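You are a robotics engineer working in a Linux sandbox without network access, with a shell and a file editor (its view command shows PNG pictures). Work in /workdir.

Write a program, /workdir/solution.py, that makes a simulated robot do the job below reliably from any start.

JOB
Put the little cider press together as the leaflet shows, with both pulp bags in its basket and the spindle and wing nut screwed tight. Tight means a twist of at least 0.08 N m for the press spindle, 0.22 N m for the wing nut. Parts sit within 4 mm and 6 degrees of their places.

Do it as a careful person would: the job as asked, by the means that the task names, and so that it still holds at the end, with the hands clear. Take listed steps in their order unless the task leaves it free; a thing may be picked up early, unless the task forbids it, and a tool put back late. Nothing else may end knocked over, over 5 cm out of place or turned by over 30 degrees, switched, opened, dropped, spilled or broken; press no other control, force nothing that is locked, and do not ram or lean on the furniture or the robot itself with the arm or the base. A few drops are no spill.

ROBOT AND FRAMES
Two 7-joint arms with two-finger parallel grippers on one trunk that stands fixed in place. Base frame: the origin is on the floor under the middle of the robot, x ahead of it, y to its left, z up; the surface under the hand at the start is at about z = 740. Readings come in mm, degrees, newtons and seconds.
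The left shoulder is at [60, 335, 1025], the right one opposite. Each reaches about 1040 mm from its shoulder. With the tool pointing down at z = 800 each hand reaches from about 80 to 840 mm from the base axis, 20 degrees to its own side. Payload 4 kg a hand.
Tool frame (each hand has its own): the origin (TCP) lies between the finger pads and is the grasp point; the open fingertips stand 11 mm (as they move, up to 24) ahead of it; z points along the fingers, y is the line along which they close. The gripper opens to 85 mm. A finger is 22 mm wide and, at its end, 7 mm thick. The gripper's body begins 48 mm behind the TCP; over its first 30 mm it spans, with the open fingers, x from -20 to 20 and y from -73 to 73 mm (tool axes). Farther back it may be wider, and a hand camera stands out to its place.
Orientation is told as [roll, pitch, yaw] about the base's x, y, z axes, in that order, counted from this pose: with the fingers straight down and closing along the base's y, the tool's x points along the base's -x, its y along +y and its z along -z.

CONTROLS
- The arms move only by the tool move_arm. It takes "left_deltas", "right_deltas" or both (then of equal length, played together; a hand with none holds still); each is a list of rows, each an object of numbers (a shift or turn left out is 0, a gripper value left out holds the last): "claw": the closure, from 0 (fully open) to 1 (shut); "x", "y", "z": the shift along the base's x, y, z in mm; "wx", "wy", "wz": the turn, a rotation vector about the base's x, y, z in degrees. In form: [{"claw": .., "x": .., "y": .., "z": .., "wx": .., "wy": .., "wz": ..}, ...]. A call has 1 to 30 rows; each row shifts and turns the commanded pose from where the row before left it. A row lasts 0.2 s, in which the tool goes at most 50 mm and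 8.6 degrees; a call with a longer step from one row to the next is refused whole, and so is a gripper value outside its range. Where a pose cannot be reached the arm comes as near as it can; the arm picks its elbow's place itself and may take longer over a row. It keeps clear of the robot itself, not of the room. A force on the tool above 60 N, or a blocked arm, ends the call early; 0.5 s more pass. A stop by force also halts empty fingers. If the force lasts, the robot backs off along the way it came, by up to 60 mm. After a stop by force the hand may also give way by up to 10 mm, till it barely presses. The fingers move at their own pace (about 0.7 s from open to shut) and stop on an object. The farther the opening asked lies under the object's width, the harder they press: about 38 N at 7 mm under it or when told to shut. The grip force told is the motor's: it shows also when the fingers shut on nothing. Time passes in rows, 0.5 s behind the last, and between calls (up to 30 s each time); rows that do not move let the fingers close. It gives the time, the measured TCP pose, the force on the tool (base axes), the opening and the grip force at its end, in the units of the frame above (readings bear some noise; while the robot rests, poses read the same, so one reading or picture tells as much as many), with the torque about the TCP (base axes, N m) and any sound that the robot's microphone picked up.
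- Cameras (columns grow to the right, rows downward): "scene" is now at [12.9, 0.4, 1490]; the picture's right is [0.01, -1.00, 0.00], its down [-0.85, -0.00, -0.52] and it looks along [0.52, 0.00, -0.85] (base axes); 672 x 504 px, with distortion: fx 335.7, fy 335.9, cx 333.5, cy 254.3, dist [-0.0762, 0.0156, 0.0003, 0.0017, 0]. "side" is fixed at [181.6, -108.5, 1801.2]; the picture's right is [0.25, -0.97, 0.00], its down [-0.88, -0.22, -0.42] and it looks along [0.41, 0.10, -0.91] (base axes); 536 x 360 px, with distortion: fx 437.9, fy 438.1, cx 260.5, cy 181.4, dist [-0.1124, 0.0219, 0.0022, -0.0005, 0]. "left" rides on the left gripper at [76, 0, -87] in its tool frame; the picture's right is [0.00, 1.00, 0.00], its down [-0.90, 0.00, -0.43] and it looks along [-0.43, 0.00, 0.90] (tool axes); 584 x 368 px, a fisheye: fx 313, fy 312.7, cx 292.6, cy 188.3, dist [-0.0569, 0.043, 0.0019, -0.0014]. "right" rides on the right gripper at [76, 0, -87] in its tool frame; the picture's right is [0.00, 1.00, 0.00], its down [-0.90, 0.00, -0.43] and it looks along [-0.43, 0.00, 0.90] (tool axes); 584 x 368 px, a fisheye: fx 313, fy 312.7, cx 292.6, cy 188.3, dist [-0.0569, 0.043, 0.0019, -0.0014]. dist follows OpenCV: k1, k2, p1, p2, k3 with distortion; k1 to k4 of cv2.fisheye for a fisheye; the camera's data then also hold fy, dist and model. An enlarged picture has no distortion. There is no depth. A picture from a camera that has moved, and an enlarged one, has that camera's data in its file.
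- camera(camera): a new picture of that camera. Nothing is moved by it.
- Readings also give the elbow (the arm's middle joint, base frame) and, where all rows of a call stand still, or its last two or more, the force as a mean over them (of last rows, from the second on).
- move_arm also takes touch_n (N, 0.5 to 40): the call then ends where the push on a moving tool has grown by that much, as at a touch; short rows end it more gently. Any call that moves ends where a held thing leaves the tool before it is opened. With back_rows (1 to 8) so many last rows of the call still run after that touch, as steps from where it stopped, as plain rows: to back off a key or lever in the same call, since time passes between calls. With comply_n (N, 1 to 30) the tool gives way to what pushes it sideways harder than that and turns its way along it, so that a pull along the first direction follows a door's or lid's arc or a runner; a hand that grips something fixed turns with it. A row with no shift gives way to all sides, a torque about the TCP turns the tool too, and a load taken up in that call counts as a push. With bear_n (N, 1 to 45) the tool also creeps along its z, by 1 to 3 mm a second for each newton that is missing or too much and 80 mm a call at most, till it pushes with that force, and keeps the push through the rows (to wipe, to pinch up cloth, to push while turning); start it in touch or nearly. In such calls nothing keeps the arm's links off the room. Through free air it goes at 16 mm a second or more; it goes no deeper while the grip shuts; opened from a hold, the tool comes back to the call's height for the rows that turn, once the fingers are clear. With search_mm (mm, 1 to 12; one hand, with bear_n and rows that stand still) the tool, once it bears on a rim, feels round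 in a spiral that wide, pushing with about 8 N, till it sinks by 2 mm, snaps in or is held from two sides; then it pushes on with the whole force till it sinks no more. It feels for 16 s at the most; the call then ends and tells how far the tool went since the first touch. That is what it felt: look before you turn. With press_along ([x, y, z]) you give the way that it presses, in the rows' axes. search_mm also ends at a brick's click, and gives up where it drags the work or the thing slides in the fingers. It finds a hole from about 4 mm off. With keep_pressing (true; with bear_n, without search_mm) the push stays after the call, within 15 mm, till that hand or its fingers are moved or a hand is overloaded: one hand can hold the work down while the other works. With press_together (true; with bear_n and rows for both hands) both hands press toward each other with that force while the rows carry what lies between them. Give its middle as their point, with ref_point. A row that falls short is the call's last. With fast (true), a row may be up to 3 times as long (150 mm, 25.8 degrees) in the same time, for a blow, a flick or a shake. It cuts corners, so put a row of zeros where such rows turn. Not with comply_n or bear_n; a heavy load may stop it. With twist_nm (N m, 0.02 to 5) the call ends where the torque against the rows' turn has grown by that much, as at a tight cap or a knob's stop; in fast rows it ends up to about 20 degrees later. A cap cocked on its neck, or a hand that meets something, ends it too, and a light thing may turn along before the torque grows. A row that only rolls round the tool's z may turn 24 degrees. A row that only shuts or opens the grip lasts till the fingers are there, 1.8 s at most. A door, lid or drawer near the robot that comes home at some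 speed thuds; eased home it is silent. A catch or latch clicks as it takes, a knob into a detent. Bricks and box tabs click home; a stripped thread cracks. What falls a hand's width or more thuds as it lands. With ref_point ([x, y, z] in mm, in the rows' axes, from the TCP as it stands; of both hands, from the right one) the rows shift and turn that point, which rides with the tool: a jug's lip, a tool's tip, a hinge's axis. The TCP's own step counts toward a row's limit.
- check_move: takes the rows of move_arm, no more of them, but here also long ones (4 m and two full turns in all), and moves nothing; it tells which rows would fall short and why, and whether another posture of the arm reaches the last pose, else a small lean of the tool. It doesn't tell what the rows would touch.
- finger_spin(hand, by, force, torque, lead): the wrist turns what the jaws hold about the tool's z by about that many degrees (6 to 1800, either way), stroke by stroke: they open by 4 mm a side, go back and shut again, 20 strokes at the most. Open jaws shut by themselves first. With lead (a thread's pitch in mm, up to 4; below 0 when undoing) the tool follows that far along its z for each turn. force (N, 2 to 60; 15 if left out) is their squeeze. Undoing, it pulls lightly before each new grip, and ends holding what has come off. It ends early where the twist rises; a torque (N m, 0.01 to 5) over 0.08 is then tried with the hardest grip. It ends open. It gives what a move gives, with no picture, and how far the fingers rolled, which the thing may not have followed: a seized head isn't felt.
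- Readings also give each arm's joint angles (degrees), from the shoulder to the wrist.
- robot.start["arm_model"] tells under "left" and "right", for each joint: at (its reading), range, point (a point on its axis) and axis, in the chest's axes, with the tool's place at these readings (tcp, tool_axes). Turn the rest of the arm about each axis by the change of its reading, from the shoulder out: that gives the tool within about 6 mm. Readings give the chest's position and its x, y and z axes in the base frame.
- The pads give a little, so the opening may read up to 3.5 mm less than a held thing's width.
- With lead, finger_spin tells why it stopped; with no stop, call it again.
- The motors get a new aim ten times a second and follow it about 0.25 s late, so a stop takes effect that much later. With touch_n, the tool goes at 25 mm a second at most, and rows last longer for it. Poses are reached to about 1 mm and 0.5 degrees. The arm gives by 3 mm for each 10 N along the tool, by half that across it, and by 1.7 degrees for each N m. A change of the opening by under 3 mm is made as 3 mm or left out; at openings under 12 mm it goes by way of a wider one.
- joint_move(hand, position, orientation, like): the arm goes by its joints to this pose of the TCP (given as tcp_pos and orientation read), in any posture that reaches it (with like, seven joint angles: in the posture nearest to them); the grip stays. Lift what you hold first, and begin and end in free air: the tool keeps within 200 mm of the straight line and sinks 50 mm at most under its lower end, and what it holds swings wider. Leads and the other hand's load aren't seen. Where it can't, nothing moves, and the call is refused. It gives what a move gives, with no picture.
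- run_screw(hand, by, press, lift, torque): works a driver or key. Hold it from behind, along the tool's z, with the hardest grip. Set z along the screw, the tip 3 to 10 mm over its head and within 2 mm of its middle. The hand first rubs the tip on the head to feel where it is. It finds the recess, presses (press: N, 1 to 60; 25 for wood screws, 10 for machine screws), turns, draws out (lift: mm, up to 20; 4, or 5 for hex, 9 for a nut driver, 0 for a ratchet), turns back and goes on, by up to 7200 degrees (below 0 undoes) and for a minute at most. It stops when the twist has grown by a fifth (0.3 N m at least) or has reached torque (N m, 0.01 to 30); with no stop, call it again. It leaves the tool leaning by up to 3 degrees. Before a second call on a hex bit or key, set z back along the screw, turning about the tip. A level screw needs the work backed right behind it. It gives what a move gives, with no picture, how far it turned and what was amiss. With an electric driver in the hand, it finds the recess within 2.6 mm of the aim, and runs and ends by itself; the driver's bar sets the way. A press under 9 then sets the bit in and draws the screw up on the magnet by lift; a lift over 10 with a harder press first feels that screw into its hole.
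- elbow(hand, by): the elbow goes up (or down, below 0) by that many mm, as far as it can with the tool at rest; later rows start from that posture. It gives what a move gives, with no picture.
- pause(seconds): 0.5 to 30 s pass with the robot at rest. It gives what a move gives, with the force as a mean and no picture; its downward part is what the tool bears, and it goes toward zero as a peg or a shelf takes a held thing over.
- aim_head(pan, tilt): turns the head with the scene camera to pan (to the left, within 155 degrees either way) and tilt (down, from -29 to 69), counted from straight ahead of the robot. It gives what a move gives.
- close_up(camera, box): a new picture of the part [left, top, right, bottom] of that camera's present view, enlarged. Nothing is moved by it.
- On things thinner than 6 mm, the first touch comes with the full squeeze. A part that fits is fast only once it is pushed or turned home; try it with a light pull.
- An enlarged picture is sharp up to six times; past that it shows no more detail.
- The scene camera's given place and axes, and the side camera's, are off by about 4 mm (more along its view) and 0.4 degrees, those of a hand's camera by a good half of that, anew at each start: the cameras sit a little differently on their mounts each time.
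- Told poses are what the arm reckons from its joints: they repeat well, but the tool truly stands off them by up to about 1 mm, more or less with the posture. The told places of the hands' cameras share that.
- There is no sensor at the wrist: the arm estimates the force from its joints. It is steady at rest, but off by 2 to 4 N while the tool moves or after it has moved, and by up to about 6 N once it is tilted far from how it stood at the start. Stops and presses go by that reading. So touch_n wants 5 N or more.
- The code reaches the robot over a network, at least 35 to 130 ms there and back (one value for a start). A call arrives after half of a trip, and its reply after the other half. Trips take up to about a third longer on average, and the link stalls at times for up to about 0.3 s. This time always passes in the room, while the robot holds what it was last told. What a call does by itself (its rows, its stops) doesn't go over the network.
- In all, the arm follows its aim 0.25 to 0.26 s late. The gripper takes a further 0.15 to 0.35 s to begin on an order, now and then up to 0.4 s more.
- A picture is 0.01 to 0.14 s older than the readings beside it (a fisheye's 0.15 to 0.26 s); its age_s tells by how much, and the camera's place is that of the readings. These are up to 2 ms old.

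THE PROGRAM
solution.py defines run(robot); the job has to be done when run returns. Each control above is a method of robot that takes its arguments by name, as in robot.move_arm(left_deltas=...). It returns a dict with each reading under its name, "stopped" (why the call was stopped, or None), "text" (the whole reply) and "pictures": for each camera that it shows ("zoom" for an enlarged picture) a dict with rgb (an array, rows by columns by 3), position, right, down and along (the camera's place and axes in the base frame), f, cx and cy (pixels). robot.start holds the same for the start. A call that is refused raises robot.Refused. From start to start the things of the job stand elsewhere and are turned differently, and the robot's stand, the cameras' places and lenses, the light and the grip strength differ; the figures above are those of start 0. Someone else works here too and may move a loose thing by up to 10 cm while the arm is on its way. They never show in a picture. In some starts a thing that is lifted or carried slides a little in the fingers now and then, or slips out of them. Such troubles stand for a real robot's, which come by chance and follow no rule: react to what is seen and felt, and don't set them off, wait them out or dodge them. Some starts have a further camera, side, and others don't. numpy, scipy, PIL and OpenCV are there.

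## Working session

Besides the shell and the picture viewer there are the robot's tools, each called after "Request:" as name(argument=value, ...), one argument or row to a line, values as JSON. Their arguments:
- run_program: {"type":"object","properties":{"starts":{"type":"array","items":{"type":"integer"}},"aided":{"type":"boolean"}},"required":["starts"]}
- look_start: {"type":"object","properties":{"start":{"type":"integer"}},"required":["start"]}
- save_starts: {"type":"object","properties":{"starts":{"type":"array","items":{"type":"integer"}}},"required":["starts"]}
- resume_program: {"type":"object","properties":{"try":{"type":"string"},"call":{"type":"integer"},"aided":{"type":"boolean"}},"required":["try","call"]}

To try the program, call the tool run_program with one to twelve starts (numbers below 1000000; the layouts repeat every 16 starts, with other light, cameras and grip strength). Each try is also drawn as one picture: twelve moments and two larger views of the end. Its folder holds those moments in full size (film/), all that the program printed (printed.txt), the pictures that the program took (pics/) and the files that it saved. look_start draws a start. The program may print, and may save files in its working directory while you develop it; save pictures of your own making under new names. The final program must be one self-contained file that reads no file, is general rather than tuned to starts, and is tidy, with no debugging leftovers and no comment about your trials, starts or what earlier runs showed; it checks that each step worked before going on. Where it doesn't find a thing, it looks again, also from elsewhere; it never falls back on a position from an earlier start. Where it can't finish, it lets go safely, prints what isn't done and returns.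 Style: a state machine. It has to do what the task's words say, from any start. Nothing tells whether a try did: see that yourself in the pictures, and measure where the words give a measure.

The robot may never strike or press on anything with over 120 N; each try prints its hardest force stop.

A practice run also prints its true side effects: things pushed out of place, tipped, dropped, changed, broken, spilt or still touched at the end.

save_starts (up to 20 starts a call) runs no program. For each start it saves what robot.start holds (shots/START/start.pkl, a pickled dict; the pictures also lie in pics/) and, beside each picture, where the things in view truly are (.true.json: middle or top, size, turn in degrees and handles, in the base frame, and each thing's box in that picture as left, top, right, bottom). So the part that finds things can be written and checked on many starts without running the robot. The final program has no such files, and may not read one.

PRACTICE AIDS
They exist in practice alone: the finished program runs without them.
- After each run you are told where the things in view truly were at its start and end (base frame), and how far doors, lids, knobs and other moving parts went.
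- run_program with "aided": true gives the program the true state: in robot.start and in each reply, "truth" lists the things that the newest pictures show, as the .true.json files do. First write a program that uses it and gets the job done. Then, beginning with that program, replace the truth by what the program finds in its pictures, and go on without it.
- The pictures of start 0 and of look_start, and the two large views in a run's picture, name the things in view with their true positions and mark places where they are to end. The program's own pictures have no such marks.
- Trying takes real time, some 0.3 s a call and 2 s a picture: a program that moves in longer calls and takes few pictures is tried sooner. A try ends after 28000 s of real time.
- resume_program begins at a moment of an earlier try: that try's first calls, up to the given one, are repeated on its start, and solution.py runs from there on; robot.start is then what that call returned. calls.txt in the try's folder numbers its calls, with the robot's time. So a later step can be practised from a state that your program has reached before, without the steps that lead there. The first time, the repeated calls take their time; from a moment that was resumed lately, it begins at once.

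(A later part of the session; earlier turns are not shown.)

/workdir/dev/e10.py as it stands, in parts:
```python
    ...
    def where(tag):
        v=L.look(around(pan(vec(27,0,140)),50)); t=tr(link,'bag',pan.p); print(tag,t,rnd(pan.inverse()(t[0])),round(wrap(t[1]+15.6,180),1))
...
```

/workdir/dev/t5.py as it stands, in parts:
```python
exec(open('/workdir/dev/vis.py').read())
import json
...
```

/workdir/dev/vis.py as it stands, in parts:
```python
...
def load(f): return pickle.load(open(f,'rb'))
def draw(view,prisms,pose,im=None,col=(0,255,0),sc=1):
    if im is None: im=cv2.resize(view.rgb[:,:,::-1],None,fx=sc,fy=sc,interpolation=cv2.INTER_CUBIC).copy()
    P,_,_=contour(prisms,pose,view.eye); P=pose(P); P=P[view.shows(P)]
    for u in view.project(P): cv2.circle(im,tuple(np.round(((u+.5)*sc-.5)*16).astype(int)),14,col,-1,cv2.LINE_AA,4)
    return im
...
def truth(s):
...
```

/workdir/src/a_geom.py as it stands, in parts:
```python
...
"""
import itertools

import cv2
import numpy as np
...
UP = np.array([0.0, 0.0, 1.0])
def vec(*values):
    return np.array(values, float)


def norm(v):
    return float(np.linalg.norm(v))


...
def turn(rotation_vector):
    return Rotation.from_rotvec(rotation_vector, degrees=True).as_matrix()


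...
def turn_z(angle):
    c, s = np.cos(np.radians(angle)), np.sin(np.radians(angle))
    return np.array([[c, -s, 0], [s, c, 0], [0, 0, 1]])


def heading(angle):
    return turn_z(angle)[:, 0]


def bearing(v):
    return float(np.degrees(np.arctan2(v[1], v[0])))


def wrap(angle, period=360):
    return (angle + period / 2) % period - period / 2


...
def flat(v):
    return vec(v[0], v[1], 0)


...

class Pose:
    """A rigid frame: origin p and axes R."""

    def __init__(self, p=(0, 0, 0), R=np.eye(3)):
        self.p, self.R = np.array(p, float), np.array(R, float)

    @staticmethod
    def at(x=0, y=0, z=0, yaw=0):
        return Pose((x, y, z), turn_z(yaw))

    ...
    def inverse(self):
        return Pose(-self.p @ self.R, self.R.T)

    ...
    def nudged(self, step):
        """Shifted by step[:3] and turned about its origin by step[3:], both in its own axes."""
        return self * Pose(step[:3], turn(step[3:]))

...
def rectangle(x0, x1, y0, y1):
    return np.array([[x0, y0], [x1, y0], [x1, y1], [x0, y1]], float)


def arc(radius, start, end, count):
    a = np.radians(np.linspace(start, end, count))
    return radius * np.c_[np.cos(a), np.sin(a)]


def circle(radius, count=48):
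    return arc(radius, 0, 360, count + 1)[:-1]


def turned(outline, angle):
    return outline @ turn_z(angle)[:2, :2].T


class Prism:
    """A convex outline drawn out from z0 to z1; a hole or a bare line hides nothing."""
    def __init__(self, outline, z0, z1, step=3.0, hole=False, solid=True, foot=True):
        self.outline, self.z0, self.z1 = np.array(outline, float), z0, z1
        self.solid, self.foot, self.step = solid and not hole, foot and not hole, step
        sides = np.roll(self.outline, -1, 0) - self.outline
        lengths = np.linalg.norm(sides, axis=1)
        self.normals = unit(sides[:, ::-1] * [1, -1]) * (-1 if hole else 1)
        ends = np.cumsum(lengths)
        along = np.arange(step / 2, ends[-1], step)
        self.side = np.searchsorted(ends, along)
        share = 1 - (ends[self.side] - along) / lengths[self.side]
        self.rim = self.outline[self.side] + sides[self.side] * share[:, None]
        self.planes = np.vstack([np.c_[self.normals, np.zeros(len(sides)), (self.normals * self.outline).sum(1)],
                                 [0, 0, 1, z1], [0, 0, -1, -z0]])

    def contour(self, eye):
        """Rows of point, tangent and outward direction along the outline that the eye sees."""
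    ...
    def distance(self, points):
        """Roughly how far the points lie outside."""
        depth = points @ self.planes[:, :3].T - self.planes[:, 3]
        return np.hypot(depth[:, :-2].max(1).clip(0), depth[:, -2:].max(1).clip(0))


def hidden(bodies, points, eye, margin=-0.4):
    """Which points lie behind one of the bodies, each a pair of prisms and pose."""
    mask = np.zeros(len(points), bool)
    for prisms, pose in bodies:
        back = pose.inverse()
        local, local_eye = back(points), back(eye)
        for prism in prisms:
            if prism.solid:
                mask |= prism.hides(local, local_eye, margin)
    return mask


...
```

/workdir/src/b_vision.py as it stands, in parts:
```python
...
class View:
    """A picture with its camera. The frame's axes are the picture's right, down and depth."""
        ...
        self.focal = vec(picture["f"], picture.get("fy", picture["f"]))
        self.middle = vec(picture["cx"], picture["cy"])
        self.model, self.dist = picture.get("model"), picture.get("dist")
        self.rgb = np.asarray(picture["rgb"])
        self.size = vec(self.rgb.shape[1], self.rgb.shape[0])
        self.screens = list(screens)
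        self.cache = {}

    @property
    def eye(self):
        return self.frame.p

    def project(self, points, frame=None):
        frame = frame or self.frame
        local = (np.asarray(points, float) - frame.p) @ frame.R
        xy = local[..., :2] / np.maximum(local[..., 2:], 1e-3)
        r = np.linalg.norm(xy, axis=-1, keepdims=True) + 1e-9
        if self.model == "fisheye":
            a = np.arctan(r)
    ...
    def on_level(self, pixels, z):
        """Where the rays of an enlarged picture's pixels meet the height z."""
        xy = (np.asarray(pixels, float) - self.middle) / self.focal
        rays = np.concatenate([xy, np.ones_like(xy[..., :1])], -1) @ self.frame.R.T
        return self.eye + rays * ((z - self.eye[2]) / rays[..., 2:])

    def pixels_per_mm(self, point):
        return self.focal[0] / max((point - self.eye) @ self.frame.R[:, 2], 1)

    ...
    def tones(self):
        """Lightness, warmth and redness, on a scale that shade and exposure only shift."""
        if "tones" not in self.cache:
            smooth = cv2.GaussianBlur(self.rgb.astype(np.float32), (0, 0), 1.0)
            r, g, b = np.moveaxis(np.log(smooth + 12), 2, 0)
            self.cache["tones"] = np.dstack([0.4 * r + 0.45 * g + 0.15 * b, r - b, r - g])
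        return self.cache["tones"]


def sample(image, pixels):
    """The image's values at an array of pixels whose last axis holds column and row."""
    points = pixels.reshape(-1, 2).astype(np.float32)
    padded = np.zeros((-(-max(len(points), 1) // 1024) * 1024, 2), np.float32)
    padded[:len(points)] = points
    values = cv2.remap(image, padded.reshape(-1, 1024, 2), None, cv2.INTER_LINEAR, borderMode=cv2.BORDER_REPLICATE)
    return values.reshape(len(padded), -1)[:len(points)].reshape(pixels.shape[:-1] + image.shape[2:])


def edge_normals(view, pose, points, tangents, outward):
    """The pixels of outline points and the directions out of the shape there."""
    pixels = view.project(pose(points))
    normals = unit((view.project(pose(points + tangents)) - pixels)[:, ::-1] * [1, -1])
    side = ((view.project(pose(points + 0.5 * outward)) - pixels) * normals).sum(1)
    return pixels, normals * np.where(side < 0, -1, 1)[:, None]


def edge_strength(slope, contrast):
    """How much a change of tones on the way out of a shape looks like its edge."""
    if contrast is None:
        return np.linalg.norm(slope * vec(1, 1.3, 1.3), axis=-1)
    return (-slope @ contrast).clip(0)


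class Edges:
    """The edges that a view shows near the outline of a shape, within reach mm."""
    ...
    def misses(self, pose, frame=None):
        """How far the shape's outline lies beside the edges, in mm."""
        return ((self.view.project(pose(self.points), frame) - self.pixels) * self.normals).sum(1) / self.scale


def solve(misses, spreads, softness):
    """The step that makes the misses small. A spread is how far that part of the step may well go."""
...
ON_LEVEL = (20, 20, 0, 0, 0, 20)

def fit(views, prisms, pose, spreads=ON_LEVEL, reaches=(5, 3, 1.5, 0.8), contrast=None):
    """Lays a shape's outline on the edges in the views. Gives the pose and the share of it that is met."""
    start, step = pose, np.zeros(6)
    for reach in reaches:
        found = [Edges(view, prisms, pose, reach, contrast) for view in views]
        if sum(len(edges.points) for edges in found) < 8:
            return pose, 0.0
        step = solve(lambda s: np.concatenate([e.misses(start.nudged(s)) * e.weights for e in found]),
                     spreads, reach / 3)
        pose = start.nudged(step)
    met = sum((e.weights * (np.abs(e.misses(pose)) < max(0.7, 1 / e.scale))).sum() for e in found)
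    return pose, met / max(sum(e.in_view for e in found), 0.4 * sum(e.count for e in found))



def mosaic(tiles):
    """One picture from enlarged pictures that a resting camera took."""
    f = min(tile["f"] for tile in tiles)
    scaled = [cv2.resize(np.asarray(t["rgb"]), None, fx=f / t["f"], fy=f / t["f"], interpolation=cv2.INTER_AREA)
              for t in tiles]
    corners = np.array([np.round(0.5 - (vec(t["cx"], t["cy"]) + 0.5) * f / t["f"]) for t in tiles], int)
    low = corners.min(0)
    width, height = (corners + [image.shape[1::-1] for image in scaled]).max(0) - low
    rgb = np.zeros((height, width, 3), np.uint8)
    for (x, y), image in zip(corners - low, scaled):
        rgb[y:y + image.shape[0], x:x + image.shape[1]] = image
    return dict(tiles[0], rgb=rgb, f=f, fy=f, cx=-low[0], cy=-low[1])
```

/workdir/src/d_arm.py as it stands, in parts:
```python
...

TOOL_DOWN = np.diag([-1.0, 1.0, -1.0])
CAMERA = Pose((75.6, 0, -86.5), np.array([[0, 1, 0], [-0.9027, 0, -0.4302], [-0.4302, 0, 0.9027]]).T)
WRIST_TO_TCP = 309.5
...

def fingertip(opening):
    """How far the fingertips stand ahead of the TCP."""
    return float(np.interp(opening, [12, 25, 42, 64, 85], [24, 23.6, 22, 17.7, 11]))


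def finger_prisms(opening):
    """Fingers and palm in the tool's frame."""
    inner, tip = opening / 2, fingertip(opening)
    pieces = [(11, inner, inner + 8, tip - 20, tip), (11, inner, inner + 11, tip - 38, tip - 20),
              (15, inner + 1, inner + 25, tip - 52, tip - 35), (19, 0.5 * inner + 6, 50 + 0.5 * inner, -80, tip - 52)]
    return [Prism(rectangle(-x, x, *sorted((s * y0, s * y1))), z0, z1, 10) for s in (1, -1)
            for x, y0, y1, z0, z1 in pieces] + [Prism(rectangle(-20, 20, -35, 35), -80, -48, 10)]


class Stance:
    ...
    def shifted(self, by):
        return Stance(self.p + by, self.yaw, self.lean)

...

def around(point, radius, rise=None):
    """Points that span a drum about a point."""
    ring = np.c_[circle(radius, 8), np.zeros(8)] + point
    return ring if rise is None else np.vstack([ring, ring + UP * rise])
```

```bash
cd /workdir && python - <<'EOF'
s=open('src/a_geom.py').read()
s=s.replace('''import itertools

import cv2''','''import enum
import functools
from dataclasses import dataclass

import cv2''')
s=s.replace('''class Pose:
''','''def ramp(x, zero_at, one_at):
    return np.clip((x - zero_at) / (one_at - zero_at), 0, 1)


class Pose:
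''',1)
s=s.replace('''    @property
    def yaw(self):
        return bearing(turn(swing''','''    def turned_about(self, point, rotation_vector):
        rotation = turn(rotation_vector)
        return Pose(point + rotation @ (self.p - point), rotation @ self.R)

    @property
    def yaw(self):
        return bearing(turn(swing''')
s=s.replace('''                                 [0, 0, 1, z1], [0, 0, -1, -z0]])
''','''                                 [0, 0, 1, z1], [0, 0, -1, -z0]])
        self.corners = np.vstack([np.c_[self.outline, np.full(len(sides), z)] for z in (z0, z1)])
''')
s=s.replace('''def hidden(bodies''','''def skin(prisms, step):
    """Points on the surface of the prisms, about a step apart."""
    points = []
    for prism in prisms:
        rim = Prism(prism.outline, 0, 1, step).rim
        rim = np.vstack([rim, prism.outline]) if len(prism.outline) < 8 else rim
        low, high = prism.outline.min(0), prism.outline.max(0)
        cap = np.mgrid[low[0] + step:high[0]:step, low[1] + step:high[1]:step].reshape(2, -1).T
        cap = cap[prism.distance(np.c_[cap, np.full(len(cap), prism.z0)]) == 0]
        levels = np.linspace(prism.z0, prism.z1, 2 + int((prism.z1 - prism.z0) / step))
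        points += [np.c_[rim, np.full(len(rim), z)] for z in levels]
        points += [np.c_[cap, np.full(len(cap), z)] for z in (prism.z0, prism.z1)]
    return np.vstack(points)


def around(point, radius, rise=0.0):
    """Points that span a drum about a point."""
    ring = np.c_[circle(radius, 8), np.zeros(8)] + point
    return np.vstack([ring, ring + UP * rise])


def hidden(bodies''',1)
open('src/a_geom.py','w').write(s)

s=open('src/b_vision.py').read()
s=s.replace('''        return self.cache["tones"]
''','''        return self.cache["tones"]

    def colours(self):
        """The three tones, counted from those of the grey table."""
        if "colours" not in self.cache:
            tones = self.tones()[::4, ::4].reshape(-1, 3)
            tones = tones[tones[:, 0] > np.percentile(tones[:, 0], 85) - 0.7]
            grey = tones[tones[:, 1] < np.percentile(tones[:, 1], 15) + 0.1]
            self.cache["colours"] = np.moveaxis(self.tones() - np.median(grey, 0), 2, 0)
        return self.cache["colours"]

    def reduced(self, factor):
        """The same enlarged picture with fewer pixels."""
        view = copy.copy(self)
        view.rgb = cv2.resize(self.rgb, None, fx=factor, fy=factor, interpolation=cv2.INTER_AREA)
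        view.focal, view.middle = self.focal * factor, (self.middle + 0.5) * factor - 0.5
        view.size, view.cache = vec(*view.rgb.shape[1::-1]), {}
        return view

    def silhouette(self, prisms, pose, corner=(0, 0), size=None):
        """The pixels that a shape covers, in the whole picture or in a part of it."""
        mask = np.zeros(np.array(self.size if size is None else size, int)[::-1], np.uint8)
        for prism in prisms:
            pixels = (self.project(pose(prism.corners)) - corner).clip(-9000, 9000)
            cv2.fillConvexPoly(mask, cv2.convexHull(np.round(pixels * 8).astype(np.int32)), 1, shift=3)
        return mask
''')
a=s.index('def fit(');b=s.index('def mosaic')
s=s[:a]+'''def fit(views, prisms, pose, spreads=ON_LEVEL, reaches=(5, 3, 1.5, 0.8), contrast=None, pivot=None):
    """Lays a shape's outline on the edges in the views. Gives the pose and the share of it that is met.

    The spreads count in the pivot's frame, which is level and lies at the shape's origin unless given.
    """
    pivot = pivot or Pose(pose.p)
    local = pivot.inverse() * pose
    for reach in reaches:
        found = [Edges(view, prisms, pose, reach, contrast) for view in views]
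        if sum(len(edges.points) for edges in found) < 8:
            return pose, 0.0
        step = solve(lambda s: np.concatenate([e.misses(pivot.nudged(s) * local) * e.weights for e in found]),
                     spreads, reach / 3)
        pose = pivot.nudged(step) * local
    met = sum((e.weights * (np.abs(e.misses(pose)) < max(0.7, 1.3 / e.scale))).sum() for e in found)
    return pose, float(met / max(sum(e.in_view for e in found), 0.25 * sum(e.count for e in found)))


def best(fits):
    return max(fits, key=lambda result: result[1])


'''+s[b:]
open('src/b_vision.py','w').write(s)
s=open('src/a_geom.py').read().replace('import enum\n','import copy\nimport enum\n'); open('src/a_geom.py','w').write(s)
s=open('src/d_arm.py').read()
s=s[:s.index('\n\ndef around(')]
a=s.index('TOOL_DOWN =');s=s.replace('TOOL_DOWN = np.diag([-1.0, 1.0, -1.0])\n','')
a=s.index('def fingertip');b=s.index('def finger_prisms'); s=s[:a]+s[b:]
open('src/d_arm.py','w').write(s)
EOF
cat > src/c_parts.py <<'EOF'


# ---------------------------------------------------------------- the parts, each in its own frame with z = 0 at its foot

TOOL_DOWN = np.diag([-1.0, 1.0, -1.0])
SOCKET_RADIUS = 55.3
SOCKET_BEARINGS = [22.5 + 45 * k for k in range(8)]
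PAN_FLOOR, PAN_TOP, HOOP_TOP, SPINDLE_TOP = 36.0, 54.0, 157.0, 204.5
SPINDLE_LENGTH = 182.0
ALL_ROUND = tuple(range(0, 360, 30))
RED = vec(1, 0, 0.5)


def fingertip(opening):
    """How far the fingertips stand ahead of the TCP."""
    return float(np.interp(opening, [12, 25, 42, 64, 85], [24, 23.6, 22, 17.7, 11]))


@dataclass(frozen=True)
class Grip:
    """Where the fingertips meet a part, the hand's yaw there, and the part's width between the pads."""
    tip: tuple
    yaw: float
    width: float
    gap: float = 8.0

    @property
    def opening(self):
        return self.width + 2 * self.gap

    def tool(self, lean=0.0):
        """The tool in the part's frame, leaning about the line along which it closes."""
        axes = turn_z(self.yaw) @ turn([0, lean, 0]) @ TOOL_DOWN
        return Pose(self.tip + UP * 11 * abs(np.sin(np.radians(lean))) - axes[:, 2] * fingertip(self.width), axes)


def both_ways(tip, yaw, width, gap=8.0):
    return [Grip(tip, yaw + half_turn, width, gap) for half_turn in (0, 180)]


class Kind:
    """A sort of thing.

    shape is its outline and bulk the room it takes; paint tells how much a colour is like its own; it looks the
    same after a turn by period (0: it is round); grips serve to put it into the press, spare grips only to move it.
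    """

    def __init__(self, name, shape, paint, period, bulk=None, grips=(), spare_grips=(), leans=(0,), lift=15.0,
                 rest=Pose()):
        self.name, self.shape, self.paint, self.period, self.rest = name, shape, paint, period, rest
        self.grips, self.spare_grips, self.leans, self.lift = list(grips), list(spare_grips), leans, lift
        self.bulk = bulk or [prism for prism in shape if prism.solid]
        self.corners = np.vstack([prism.corners for prism in self.bulk])
        self.middle = (self.corners.min(0) + self.corners.max(0)) / 2
        self.radius = float(np.linalg.norm(self.corners - self.middle, axis=1).max())
        self.skin = skin(self.bulk, 7)

    @property
    def turns(self):
        return tuple(range(0, 360, self.period)) if self.period else ALL_ROUND


def red_paint(light, warm, red):
    return ramp(red - 0.5 * warm, 0.12, 0.28)


def wood_paint(light, warm, red):
    return ramp(warm, 0.2, 0.4) * ramp(red - 0.5 * warm, 0.08, 0.02)


def pale_paint(light, warm, red):
    return ramp(warm, 0.08, 0.2) * ramp(warm, 0.85, 0.65) * ramp(red - 0.5 * warm, 0.02, -0.03)


def walnut_paint(light, warm, red):
    return ramp(warm, 0.1, 0.22) * ramp(red - 0.5 * warm, -0.05, -0.01) * ramp(red - 0.5 * warm, 0.25, 0.15)


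def brass_paint(light, warm, red):
    return ramp(warm, 0.35, 0.7) * ramp(red - 0.5 * warm, -0.02, -0.1)


def iron_paint(light, warm, red):
    return ramp(light, -0.35, -0.65) * ramp(warm, 0.3, 0.15)


def paper_paint(light, warm, red):
    return ramp(light, 0.1, 0.3) * ramp(warm, 0.2, 0.1)


SOCKETS = [Prism(turned(wall, angle), PAN_FLOOR, PAN_TOP, 2.5, foot=False) for angle in SOCKET_BEARINGS for wall in (
    rectangle(60.7, 64.0, -20.2, 20.2), rectangle(46.6, 49.9, -17.2, 17.2),
    rectangle(49.9, 60.7, 17.6, 20.2), rectangle(49.9, 60.7, -20.2, -17.6))]
RIM = [Prism(circle(94, 96), 28, 52, 4, solid=False)]
SPOUT = Prism(rectangle(-17, 17, -118, -93), 30, 46)
RACK_SLOTS = [Pose.at(x, y, 6) for x in (27.5, -27.5) for y in (-75, -25, 25, 75)]
IN_HOLDER = Pose.at(z=4)

PAN = Kind("pan", RIM + [SPOUT], red_paint, 360, bulk=[Prism(circle(94, 24), 24, PAN_TOP), SPOUT])
LEAFLET = Kind("leaflet", [Prism([[0, 0], [170, 0], [158, 278]], -210, 210, 6)], paper_paint, 360,
               rest=Pose(R=turn([90, 0, 0])))
RACK = Kind("rack", [Prism(rectangle(-50, 50, -105, 105), 0, 26, 4)], wood_paint, 180)
FULL_RACK = Kind("rack", RACK.shape + [Prism(rectangle(-5, 5, -17, 17) + slot.p[:2], 26, 123) for slot in RACK_SLOTS],
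                 wood_paint, 180)
HOLDER = Kind("spindle holder", [Prism(rectangle(-22, 22, -22, 22), 0, 40)], wood_paint, 90)
STAVE = Kind("stave", [Prism(rectangle(-5, 5, -17, 17), 0, 116, 2), Prism(rectangle(-3, 3, -17, 17), 0, 118, 2)],
             wood_paint, 180, grips=both_ways((0, 0, 88), 90, 10, 7), lift=28)
HOOP = Kind("hoop", [Prism(circle(67.5, 72), 0, 18.5, 4, solid=False), Prism(circle(53.5, 72), 15, 18.5, 4, hole=True)],
            iron_paint, 0,
            bulk=[Prism(turned(np.vstack([arc(67.5, -10, 10, 3), arc(53.5, 10, -10, 2)]), angle), 0, 18.5)
                  for angle in range(0, 360, 20)],
            grips=[grip for angle in ALL_ROUND
                   for grip in both_ways((*(60.5 * heading(angle))[:2], 7.5), angle + 90, 13.5)])
SPINDLE = Kind("spindle", [Prism(circle(7, 24), 13.5, SPINDLE_LENGTH - 2, 2), Prism(circle(5, 24), 3, SPINDLE_LENGTH, 2)],
               None, 0, grips=[Grip((0, 0, SPINDLE_LENGTH - 32), angle, 14, 10) for angle in ALL_ROUND], lift=42)
BAG = Kind("pulp bag", [Prism(np.vstack([arc(43.6, -69.6, 69.6, 13) - [26.5, 0], [[-17, 34.5], [-17, -34.5]]]), 4, 101.7)],
           pale_paint, 360,
           bulk=[Prism(np.vstack([arc(44.5, -70, 70, 9) - [26.8, 0], [[-17.7, 35], [-17.7, -35]]]), 0, 104)],
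           grips=both_ways((-1, -23, 90), 90, 33, 10), spare_grips=both_ways((0, 0, 78), 90, 35, 12),
           leans=(0, 6, -6, 12, -12))
BOARD = Kind("board", [Prism(arc(47.6, -88.8, 88.8, 25), 0, 12), Prism(rectangle(15.5, 45.5, -6, 6), 12, 27, 2)],
             pale_paint, 360, grips=both_ways((31, 0, 14), 0, 12), leans=(0, 6, -6, 12, -12))
BLOCK = Kind("block", [Prism(rectangle(-28, 28, -11, 11), 0, 24, 2)], walnut_paint, 180,
             grips=both_ways((0, 0, 9), 90, 56, 7), spare_grips=both_ways((0, 0, 6), 0, 22, 10),
             leans=(0, 6, -6, 12, -12))
WASHER = Kind("washer", [Prism(circle(28), 0, 8, 2.5, solid=False), Prism(circle(7.5, 24), 4, 7, 2, hole=True)], None, 0,
              bulk=[Prism(circle(28, 16), 0, 8)], grips=[Grip((0, 0, 1.8), angle, 56) for angle in ALL_ROUND])
NUT = Kind("wing nut", [Prism(circle(16, 36), 0, 24, 2), Prism(circle(7.2, 24), 12, 24, 2, hole=True)] + [
    Prism(turned(rectangle(inner, outer, -4.2, 4.2), angle), low, high, 2) for angle in (0, 180)
    for inner, outer, low, high in ((15, 27, 4, 27), (27, 39, 8, 32), (39, 50, 14, 34.5))],
    brass_paint, 180, grips=both_ways((0, 0, 6), 0, 32, 9))


@dataclass(eq=False)
class Seat:
    """A part's place in the pan's frame.

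    The part waits at hover above it, which it nears from the side if aside is given, and is let go at release.
    """
    kind: Kind
    pose: Pose
    hover: float
    release: float = 0.0
    aside: tuple = (0, 0, 0)


def leaflet_steps():
    """The seats in the leaflet's order; those of one step may be filled in any order."""
    return [
        [Seat(STAVE, Pose.at(yaw=angle) * Pose.at(SOCKET_RADIUS, 0, PAN_FLOOR), 22) for angle in SOCKET_BEARINGS],
        [Seat(HOOP, Pose.at(z=HOOP_TOP - 18.5), 22, release=8)],
        [Seat(SPINDLE, Pose.at(z=SPINDLE_TOP - SPINDLE_LENGTH), 22, release=11)],
        [Seat(BAG, Pose.at(27 * s, 0, PAN_FLOOR, 90 - 90 * s), 126, release=32.5, aside=(16 * s, 0, 0)) for s in (1, -1)],
        [Seat(BOARD, Pose.at(0.6 * s, 0, 140, 90 - 90 * s), 22, aside=(16 * s, 0, 0)) for s in (1, -1)],
        [Seat(BLOCK, Pose.at(0, 21.5 * s, 152), 20, aside=(0, 16 * s, 0)) for s in (1, -1)],
        [Seat(WASHER, Pose.at(z=176), 33)],
        [Seat(NUT, Pose.at(z=184), 25, release=17)]]


@dataclass(eq=False)
class Thing:
    kind: Kind
    pose: Pose

    @property
    def middle(self):
        return self.pose(self.kind.middle)

    @property
    def corners(self):
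        return self.pose(self.kind.corners)

    @property
    def body(self):
        return self.kind.bulk, self.pose
EOF
cat > src/e_search.py <<'EOF'


# ---------------------------------------------------------------- finding things

WORK_AREA = rectangle(240, 960, -640, 640)
SURE = 1.0


def within(outline, point, margin=0.0):
    return cv2.pointPolygonTest(outline.astype(np.float32), (float(point[0]), float(point[1])), True) >= margin


def gap_to(things, points):
    """How near the points come to any of the things, up to 60 mm."""
    gaps = np.full(len(points), 60.0)
    for thing in things:
        close = np.flatnonzero(((points - thing.middle) ** 2).sum(1) < (thing.kind.radius + 60) ** 2)
        local = thing.pose.inverse()(points[close])
        beyond = np.maximum(thing.kind.corners.min(0) - local, local - thing.kind.corners.max(0)).max(1) > 40
        close, local = close[~beyond], local[~beyond]
        for prism in thing.kind.bulk if len(close) else ():
            gaps[close] = np.minimum(gaps[close], prism.distance(local))
    return gaps


class Search:
    """Looks in an enlarged picture for things that stand on a level, beside things that are known."""

    def __init__(self, view, level, known=()):
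        self.view, self.level, self.known = view, level, list(known)
        scale = view.pixels_per_mm(view.on_level(view.size / 2, level))
        self.small = view.reduced(min(1.0, 1.1 / scale))
        self.scale = scale * self.small.focal[0] / view.focal[0]
        self.covered = np.zeros(self.small.rgb.shape[:2], np.uint8)
        for prisms, pose in view.screens + [thing.body for thing in known]:
            self.covered |= self.small.silhouette(prisms, pose)

    def take(self, thing):
        self.known.append(thing)
        self.covered |= self.small.silhouette(*thing.body)

    def standing(self, kind, rest, middle, yaw):
        pose = Pose.at(yaw=yaw) * rest
        return pose.shifted(flat(middle - pose(kind.middle)) + UP * self.level)

    def paint(self, kind):
        margin = cv2.dilate(self.covered, np.ones((3, 3))) > 0
        return np.where(margin, 0, kind.paint(*self.small.colours())).astype(np.float32)

    def patches(self, kind, rest, paint):
        """The middles and sizes of the patches that have the kind's colour."""
        mask = cv2.morphologyEx((paint > 0.5).astype(np.uint8), cv2.MORPH_OPEN, np.ones((3, 3)))
        boxes = cv2.connectedComponentsWithStats(mask)[2][1:]
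        for x, y, width, height, area in sorted(boxes, key=lambda box: -box[4])[:30]:
            middle = self.small.on_level((x + width / 2, y + height / 2), self.level + rest(kind.middle)[2])
            whole = self.small.silhouette(kind.bulk, self.standing(kind, rest, middle, 0)).sum()
            if within(WORK_AREA, middle, -60) and area > 0.15 * whole:
                yield middle, max(width, height) / self.scale / 2

    def matches(self, kind, rest, paint, middle, reach, yaws):
        """For each yaw, where near the middle the silhouette covers the colour best, and how well."""
        anchor = self.small.project(middle)
        half, slack = int(kind.radius * self.scale * 1.4) + 8, int(reach * self.scale) + 1
        corner = np.round(anchor).astype(int) - half
        window = np.float32([[1, 0, slack - corner[0]], [0, 1, slack - corner[1]]]), (2 * (half + slack),) * 2
        colour = cv2.warpAffine(paint, *window)
        hopeful = cv2.warpAffine(paint + 0.4 * self.covered.astype(np.float32), *window, borderValue=0.4)
        for yaw in yaws:
            pose = self.standing(kind, rest, middle, yaw)
            inside = self.small.silhouette(kind.bulk, pose, corner, (2 * half, 2 * half))
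            ring = cv2.dilate(inside, np.ones((11, 11))) - cv2.dilate(inside, np.ones((3, 3)))
            scores = sum(weight * cv2.matchTemplate(image, mask.astype(np.float32), cv2.TM_CCORR) / max(mask.sum(), 1)
                         for weight, image, mask in ((1, hopeful, inside), (-0.8, colour, ring)))
            _, score, _, place = cv2.minMaxLoc(scores)
            yield pose.shifted(self.small.on_level(anchor + place - slack, middle[2]) - middle), score

    def dark_spots(self, height):
        """Where small dark spots lie on grey ground."""
        light, warm, _ = self.small.colours()
        dark = cv2.GaussianBlur(light, (0, 0), 12 * self.scale) - cv2.GaussianBlur(light, (0, 0), 2.5 * self.scale)
        dark[(self.covered > 0) | (cv2.GaussianBlur(warm, (0, 0), 4 * self.scale) > 0.15)] = 0
        rows, columns = np.nonzero((dark == cv2.dilate(dark, np.ones((21, 21)))) & (dark > 0.1))
        order = np.argsort(-dark[rows, columns])
        points = self.small.on_level(np.c_[columns, rows][order], self.level + height)
        return [point for point in points if within(WORK_AREA, point)][:30]

    def guesses(self, kind, rest, near, yaws):
        if kind.paint is None:
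            points = self.dark_spots(kind.middle[2])
            points = points if near is None else [near] + [p for p in points if norm(p - near) < 40]
            return [(self.standing(kind, rest, point, 0), 0.45) for point in points]
        paint, guesses = self.paint(kind), []
        for middle, reach in self.patches(kind, rest, paint) if near is None else [(near, 22)]:
            guesses += sorted(self.matches(kind, rest, paint, middle, reach, yaws), key=lambda g: -g[1])[:4]
        return [guess for guess in sorted(guesses, key=lambda g: -g[1])[:8] if guess[1] > 0.3]

    def find(self, kind, near=None, yaws=None, rest=None):
        """The best sighting of a kind and its score, which is about 2 for a flawless one."""
        rest = rest or kind.rest
        yaws = np.arange(0, max(kind.period, 1), 12) if yaws is None else yaws
        view = copy.copy(self.view)
        view.screens = view.screens + [thing.body for thing in self.known]
        reaches = (5, 3, 2) if self.small.size[0] > 0.7 * view.size[0] else (5, 3, 1.5, 0.8)
        sightings = [(None, 0.0)]
        for guess, score in self.guesses(kind, rest, near, yaws):
            pose, share = fit([view], kind.shape, guess, (6, 6, 0, 0, 0, 8 * bool(kind.period)), reaches)
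            thing = Thing(kind, pose)
            if within(WORK_AREA, thing.middle) and (gap_to(self.known, pose(kind.skin)) == 0).mean() < 0.12:
                sightings.append((thing, score + share))
        return best(sightings)

    def claim(self, kind, least=SURE, **options):
        """Finds one more thing of a kind, which then counts as known."""
        thing, score = self.find(kind, **options)
        if score < least:
            return None
        self.take(thing)
        return thing
EOF
cat > dev/t6.py <<'EOF'
exec(open('/workdir/dev/vis.py').read())
import time
for f in sorted(glob.glob('/workdir/runs/022_start*/mosaic.pkl')):
    s=int(f.split('start')[1].split('/')[0]); v=View(load(f)); t0=time.time(); S=Search(v,740.); T=truth(s); out=[]; im=v.rgb[:,:,::-1].copy()
    for kind,n,key in ((PAN,1,'pan'),(FULL_RACK,1,0),(LEAFLET,1,0),(BAG,2,'bag'),(HOLDER,1,0),(HOOP,1,'hoop'),(BOARD,2,'board'),(BLOCK,2,'block'),(NUT,1,0),(WASHER,1,0)):
        for i in range(n):
            th,sc=S.find(kind,yaws=range(-24,25,6) if kind is LEAFLET else None)
            e=''
            if th and key:
                p=min([p for k,p in T if k==key],key=lambda p:norm(p.p-th.pose.p)); d=norm(p.p-th.pose.p); a=wrap(p.yaw-th.pose.yaw,kind.period or 1e-3)
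                e='' if d<12 and abs(a)<5 else '!(%.0f,%.0f)'%(d,a)
            out.append('%s %.2f%s'%(kind.name[:3],sc,e))
            if sc>.85: S.take(th); draw(v,kind.shape,th.pose,im)
        th,sc=S.find(kind,yaws=range(-24,25,6) if kind is LEAFLET else None); out[-1]+='/%.1f'%sc
    print(s,'%.0fs'%(time.time()-t0),' '.join(out)); cv2.imwrite('/tmp/s%d.png'%s,im[:,200:1380])
EOF
timeout 500 python dev/t6.py
```

```text
16 8s pan 1.72/0.0 rac 1.83/0.7 lea 0.90/0.6 pul 1.83 pul 1.76/0.9 spi 1.77/1.1 hoo 1.59/0.8 boa 1.82 boa 1.79/0.0 blo 1.61 blo 1.61!(10,-5)/0.0 win 1.56/0.0 was 1.37/0.9
17 7s pan 1.61!(11,5)/0.0 rac 1.87/0.7 lea 1.22/0.0 pul 1.80 pul 1.75/1.2 spi 1.47/1.2 hoo 1.83!(13,-0)/0.4 boa 1.82!(12,-0) boa 1.72/0.0 blo 1.64 blo 1.38/0.0 win 1.42/0.0 was 1.36/0.9
18 10s pan 1.71/0.0 rac 1.86/0.7 lea 0.59/0.6 pul 1.88 pul 1.80/0.9 spi 1.77/1.1 hoo 1.60/0.8 boa 1.76 boa 1.73/1.2 blo 1.61 blo 1.54!(8,-5)/1.3 win 1.46/0.0 was 1.28/1.1
19 9s pan 1.69/0.0 rac 1.92/0.8 lea 1.07/0.5 pul 1.80 pul 1.79/0.9 spi 1.64/1.1 hoo 1.85/0.5 boa 1.78 boa 1.75/0.0 blo 1.61 blo 1.59/1.2 win 1.50/0.0 was 1.38/0.9
21 8s pan 1.77!(10,5)/0.0 rac 1.76/0.0 lea 1.06/0.0 pul 1.84 pul 1.76/0.9 spi 1.64/1.1 hoo 1.63!(13,0)/0.4 boa 1.83 boa 0.66!(200,-58)/0.7 blo 1.66 blo 1.43/0.0 win 1.42/0.0 was 0.82/0.8
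22 8s pan 1.58/0.0 rac 1.92/0.0 lea 1.06/0.0 pul 1.82 pul 1.67/1.0 spi 1.60/0.8 hoo 1.70/0.5 boa 1.88 boa 1.68/0.7 blo 1.76 blo 1.64/0.0 win 1.71/0.0 was 1.18/0.9
23 7s pan 1.71/0.0 rac 1.90/0.0 lea 1.07/0.5 pul 1.78 pul 1.72/0.9 spi 1.64/0.9 hoo 1.67/0.6 boa 1.90 boa 1.86/0.0 blo 1.64 blo 1.56/0.0 win 1.59/0.0 was 1.24/0.9
25 8s pan 1.65!(4,-10)/0.0 rac 1.88/0.6 lea 1.07/0.5 pul 1.86 pul 1.79/0.9 spi 1.72/1.2 hoo 1.84/1.0 boa 1.85 boa 1.77/0.0 blo 1.58 blo 1.33!(407,35)/0.0 win 1.33/0.0 was 1.35/0.9
26 6s pan 1.53!(2,6)/0.0 rac 1.91/0.0 lea 1.06/0.0 pul 1.74 pul 1.58/0.8 spi 1.60/0.9 hoo 1.86/1.1 boa 1.84 boa 1.78/0.0 blo 1.83 blo 1.64/0.0 win 1.49/0.0 was 1.12/0.8
27 10s pan 1.57/0.0 rac 1.87/0.7 lea 0.00/0.0 pul 1.83 pul 1.77/0.9 spi 1.59/0.9 hoo 1.71/0.7 boa 1.85 boa 1.71/0.9 blo 1.70 blo 1.69!(13,-3)/0.0 win 1.48/0.0 was 1.05/1.0
30 9s pan 1.77!(13,-0)/0.0 rac 1.92/0.7 lea 0.49/0.5 pul 1.85!(15,1) pul 1.80!(15,5)/0.9 spi 1.68/1.1 hoo 1.83!(13,0)/1.1 boa 1.79 boa 1.76/1.1 blo 1.62!(15,4) blo 1.61!(13,6)/1.1 win 1.29/0.0 was 1.40/1.0
31 8s pan 1.77/0.0 rac 1.86/0.5 lea 0.99/0.0 pul 1.82 pul 1.75/0.9 spi 1.67/1.1 hoo 1.81/0.8 boa 1.89 boa 1.85/0.8 blo 1.70 blo 1.51/0.0 win 1.23/0.0 was 1.28/0.9
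```

```bash
cd /workdir; ls -la . src dev; wc -l src/*.py; nproc; free -g
```

```text
.:
total 68
drwxr-xr-x  8 agent agent  4096 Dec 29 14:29 .
drwxr-xr-x 22 root  root   4096 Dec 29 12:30 ..
drwxr-xr-x  2 agent agent  4096 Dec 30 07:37 dev
-rw-r--r--  1 agent agent   703 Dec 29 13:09 mont.py
drwxr-xr-x  2 agent agent  4096 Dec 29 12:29 pics
drwxr-xr-x 36 agent agent  4096 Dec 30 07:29 runs
drwxr-xr-x 18 agent agent  4096 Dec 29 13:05 shots
-rw-r--r--  1 agent agent   813 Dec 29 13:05 show_truth.py
-rw-r--r--  1 agent agent 27980 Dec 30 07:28 solution.py
drwxr-xr-x  2 agent agent  4096 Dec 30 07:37 src
drwxr-xr-x  3 agent agent  4096 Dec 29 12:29 start0

dev:
total 104
drwxr-xr-x 2 agent agent 4096 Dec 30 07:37 .
drwxr-xr-x 8 agent agent 4096 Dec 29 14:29 ..
-rw-r--r-- 1 agent agent 6304 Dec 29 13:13 base.py
-rw-r--r-- 1 agent agent 2169 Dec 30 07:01 dbg.py
-rw-r--r-- 1 agent agent 1562 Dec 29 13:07 e1.py
-rw-r--r-- 1 agent agent  401 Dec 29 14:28 e10.py
-rw-r--r-- 1 agent agent  505 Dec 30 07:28 e11.py
-rw-r--r-- 1 agent agent 2317 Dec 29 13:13 e2.py
-rw-r--r-- 1 agent agent 1011 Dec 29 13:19 e3.py
-rw-r--r-- 1 agent agent 2044 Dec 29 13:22 e4.py
-rw-r--r-- 1 agent agent 2909 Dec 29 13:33 e5.py
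-rw-r--r-- 1 agent agent 3047 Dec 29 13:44 e6.py
-rw-r--r-- 1 agent agent  577 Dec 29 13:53 e7.py
-rw-r--r-- 1 agent agent  574 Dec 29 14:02 e8.py
-rw-r--r-- 1 agent agent  527 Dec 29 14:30 e9.py
-rw-r--r-- 1 agent agent 2425 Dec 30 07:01 gen.py
-rw-r--r-- 1 agent agent 1112 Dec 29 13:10 rect.py
-rw-r--r-- 1 agent agent  858 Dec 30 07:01 res.py
-rw-r--r-- 1 agent agent 1926 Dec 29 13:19 t1.py
-rw-r--r-- 1 agent agent 1701 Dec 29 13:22 t2.py
-rw-r--r-- 1 agent agent 1352 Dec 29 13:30 t3.py
-rw-r--r-- 1 agent agent  335 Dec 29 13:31 t4.py
-rw-r--r-- 1 agent agent 1223 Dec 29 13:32 t5.py
-rw-r--r-- 1 agent agent 1125 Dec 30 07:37 t6.py
-rw-r--r-- 1 agent agent 2324 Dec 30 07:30 vis.py

src:
total 56
drwxr-xr-x 2 agent agent 4096 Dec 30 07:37 .
drwxr-xr-x 8 agent agent 4096 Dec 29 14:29 ..
-rw-r--r-- 1 agent agent 7447 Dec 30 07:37 a_geom.py
-rw-r--r-- 1 agent agent 9685 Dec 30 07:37 b_vision.py
-rw-r--r-- 1 agent agent 7892 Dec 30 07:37 c_parts.py
-rw-r--r-- 1 agent agent 8873 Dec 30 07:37 d_arm.py
-rw-r--r-- 1 agent agent 6508 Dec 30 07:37 e_search.py
  216 src/a_geom.py
  199 src/b_vision.py
  175 src/c_parts.py
  217 src/d_arm.py
  118 src/e_search.py
  925 total
2
               total        used        free      shared  buff/cache   available
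Mem:               3           0           3           0           0           3
Swap:              0           0           0
```

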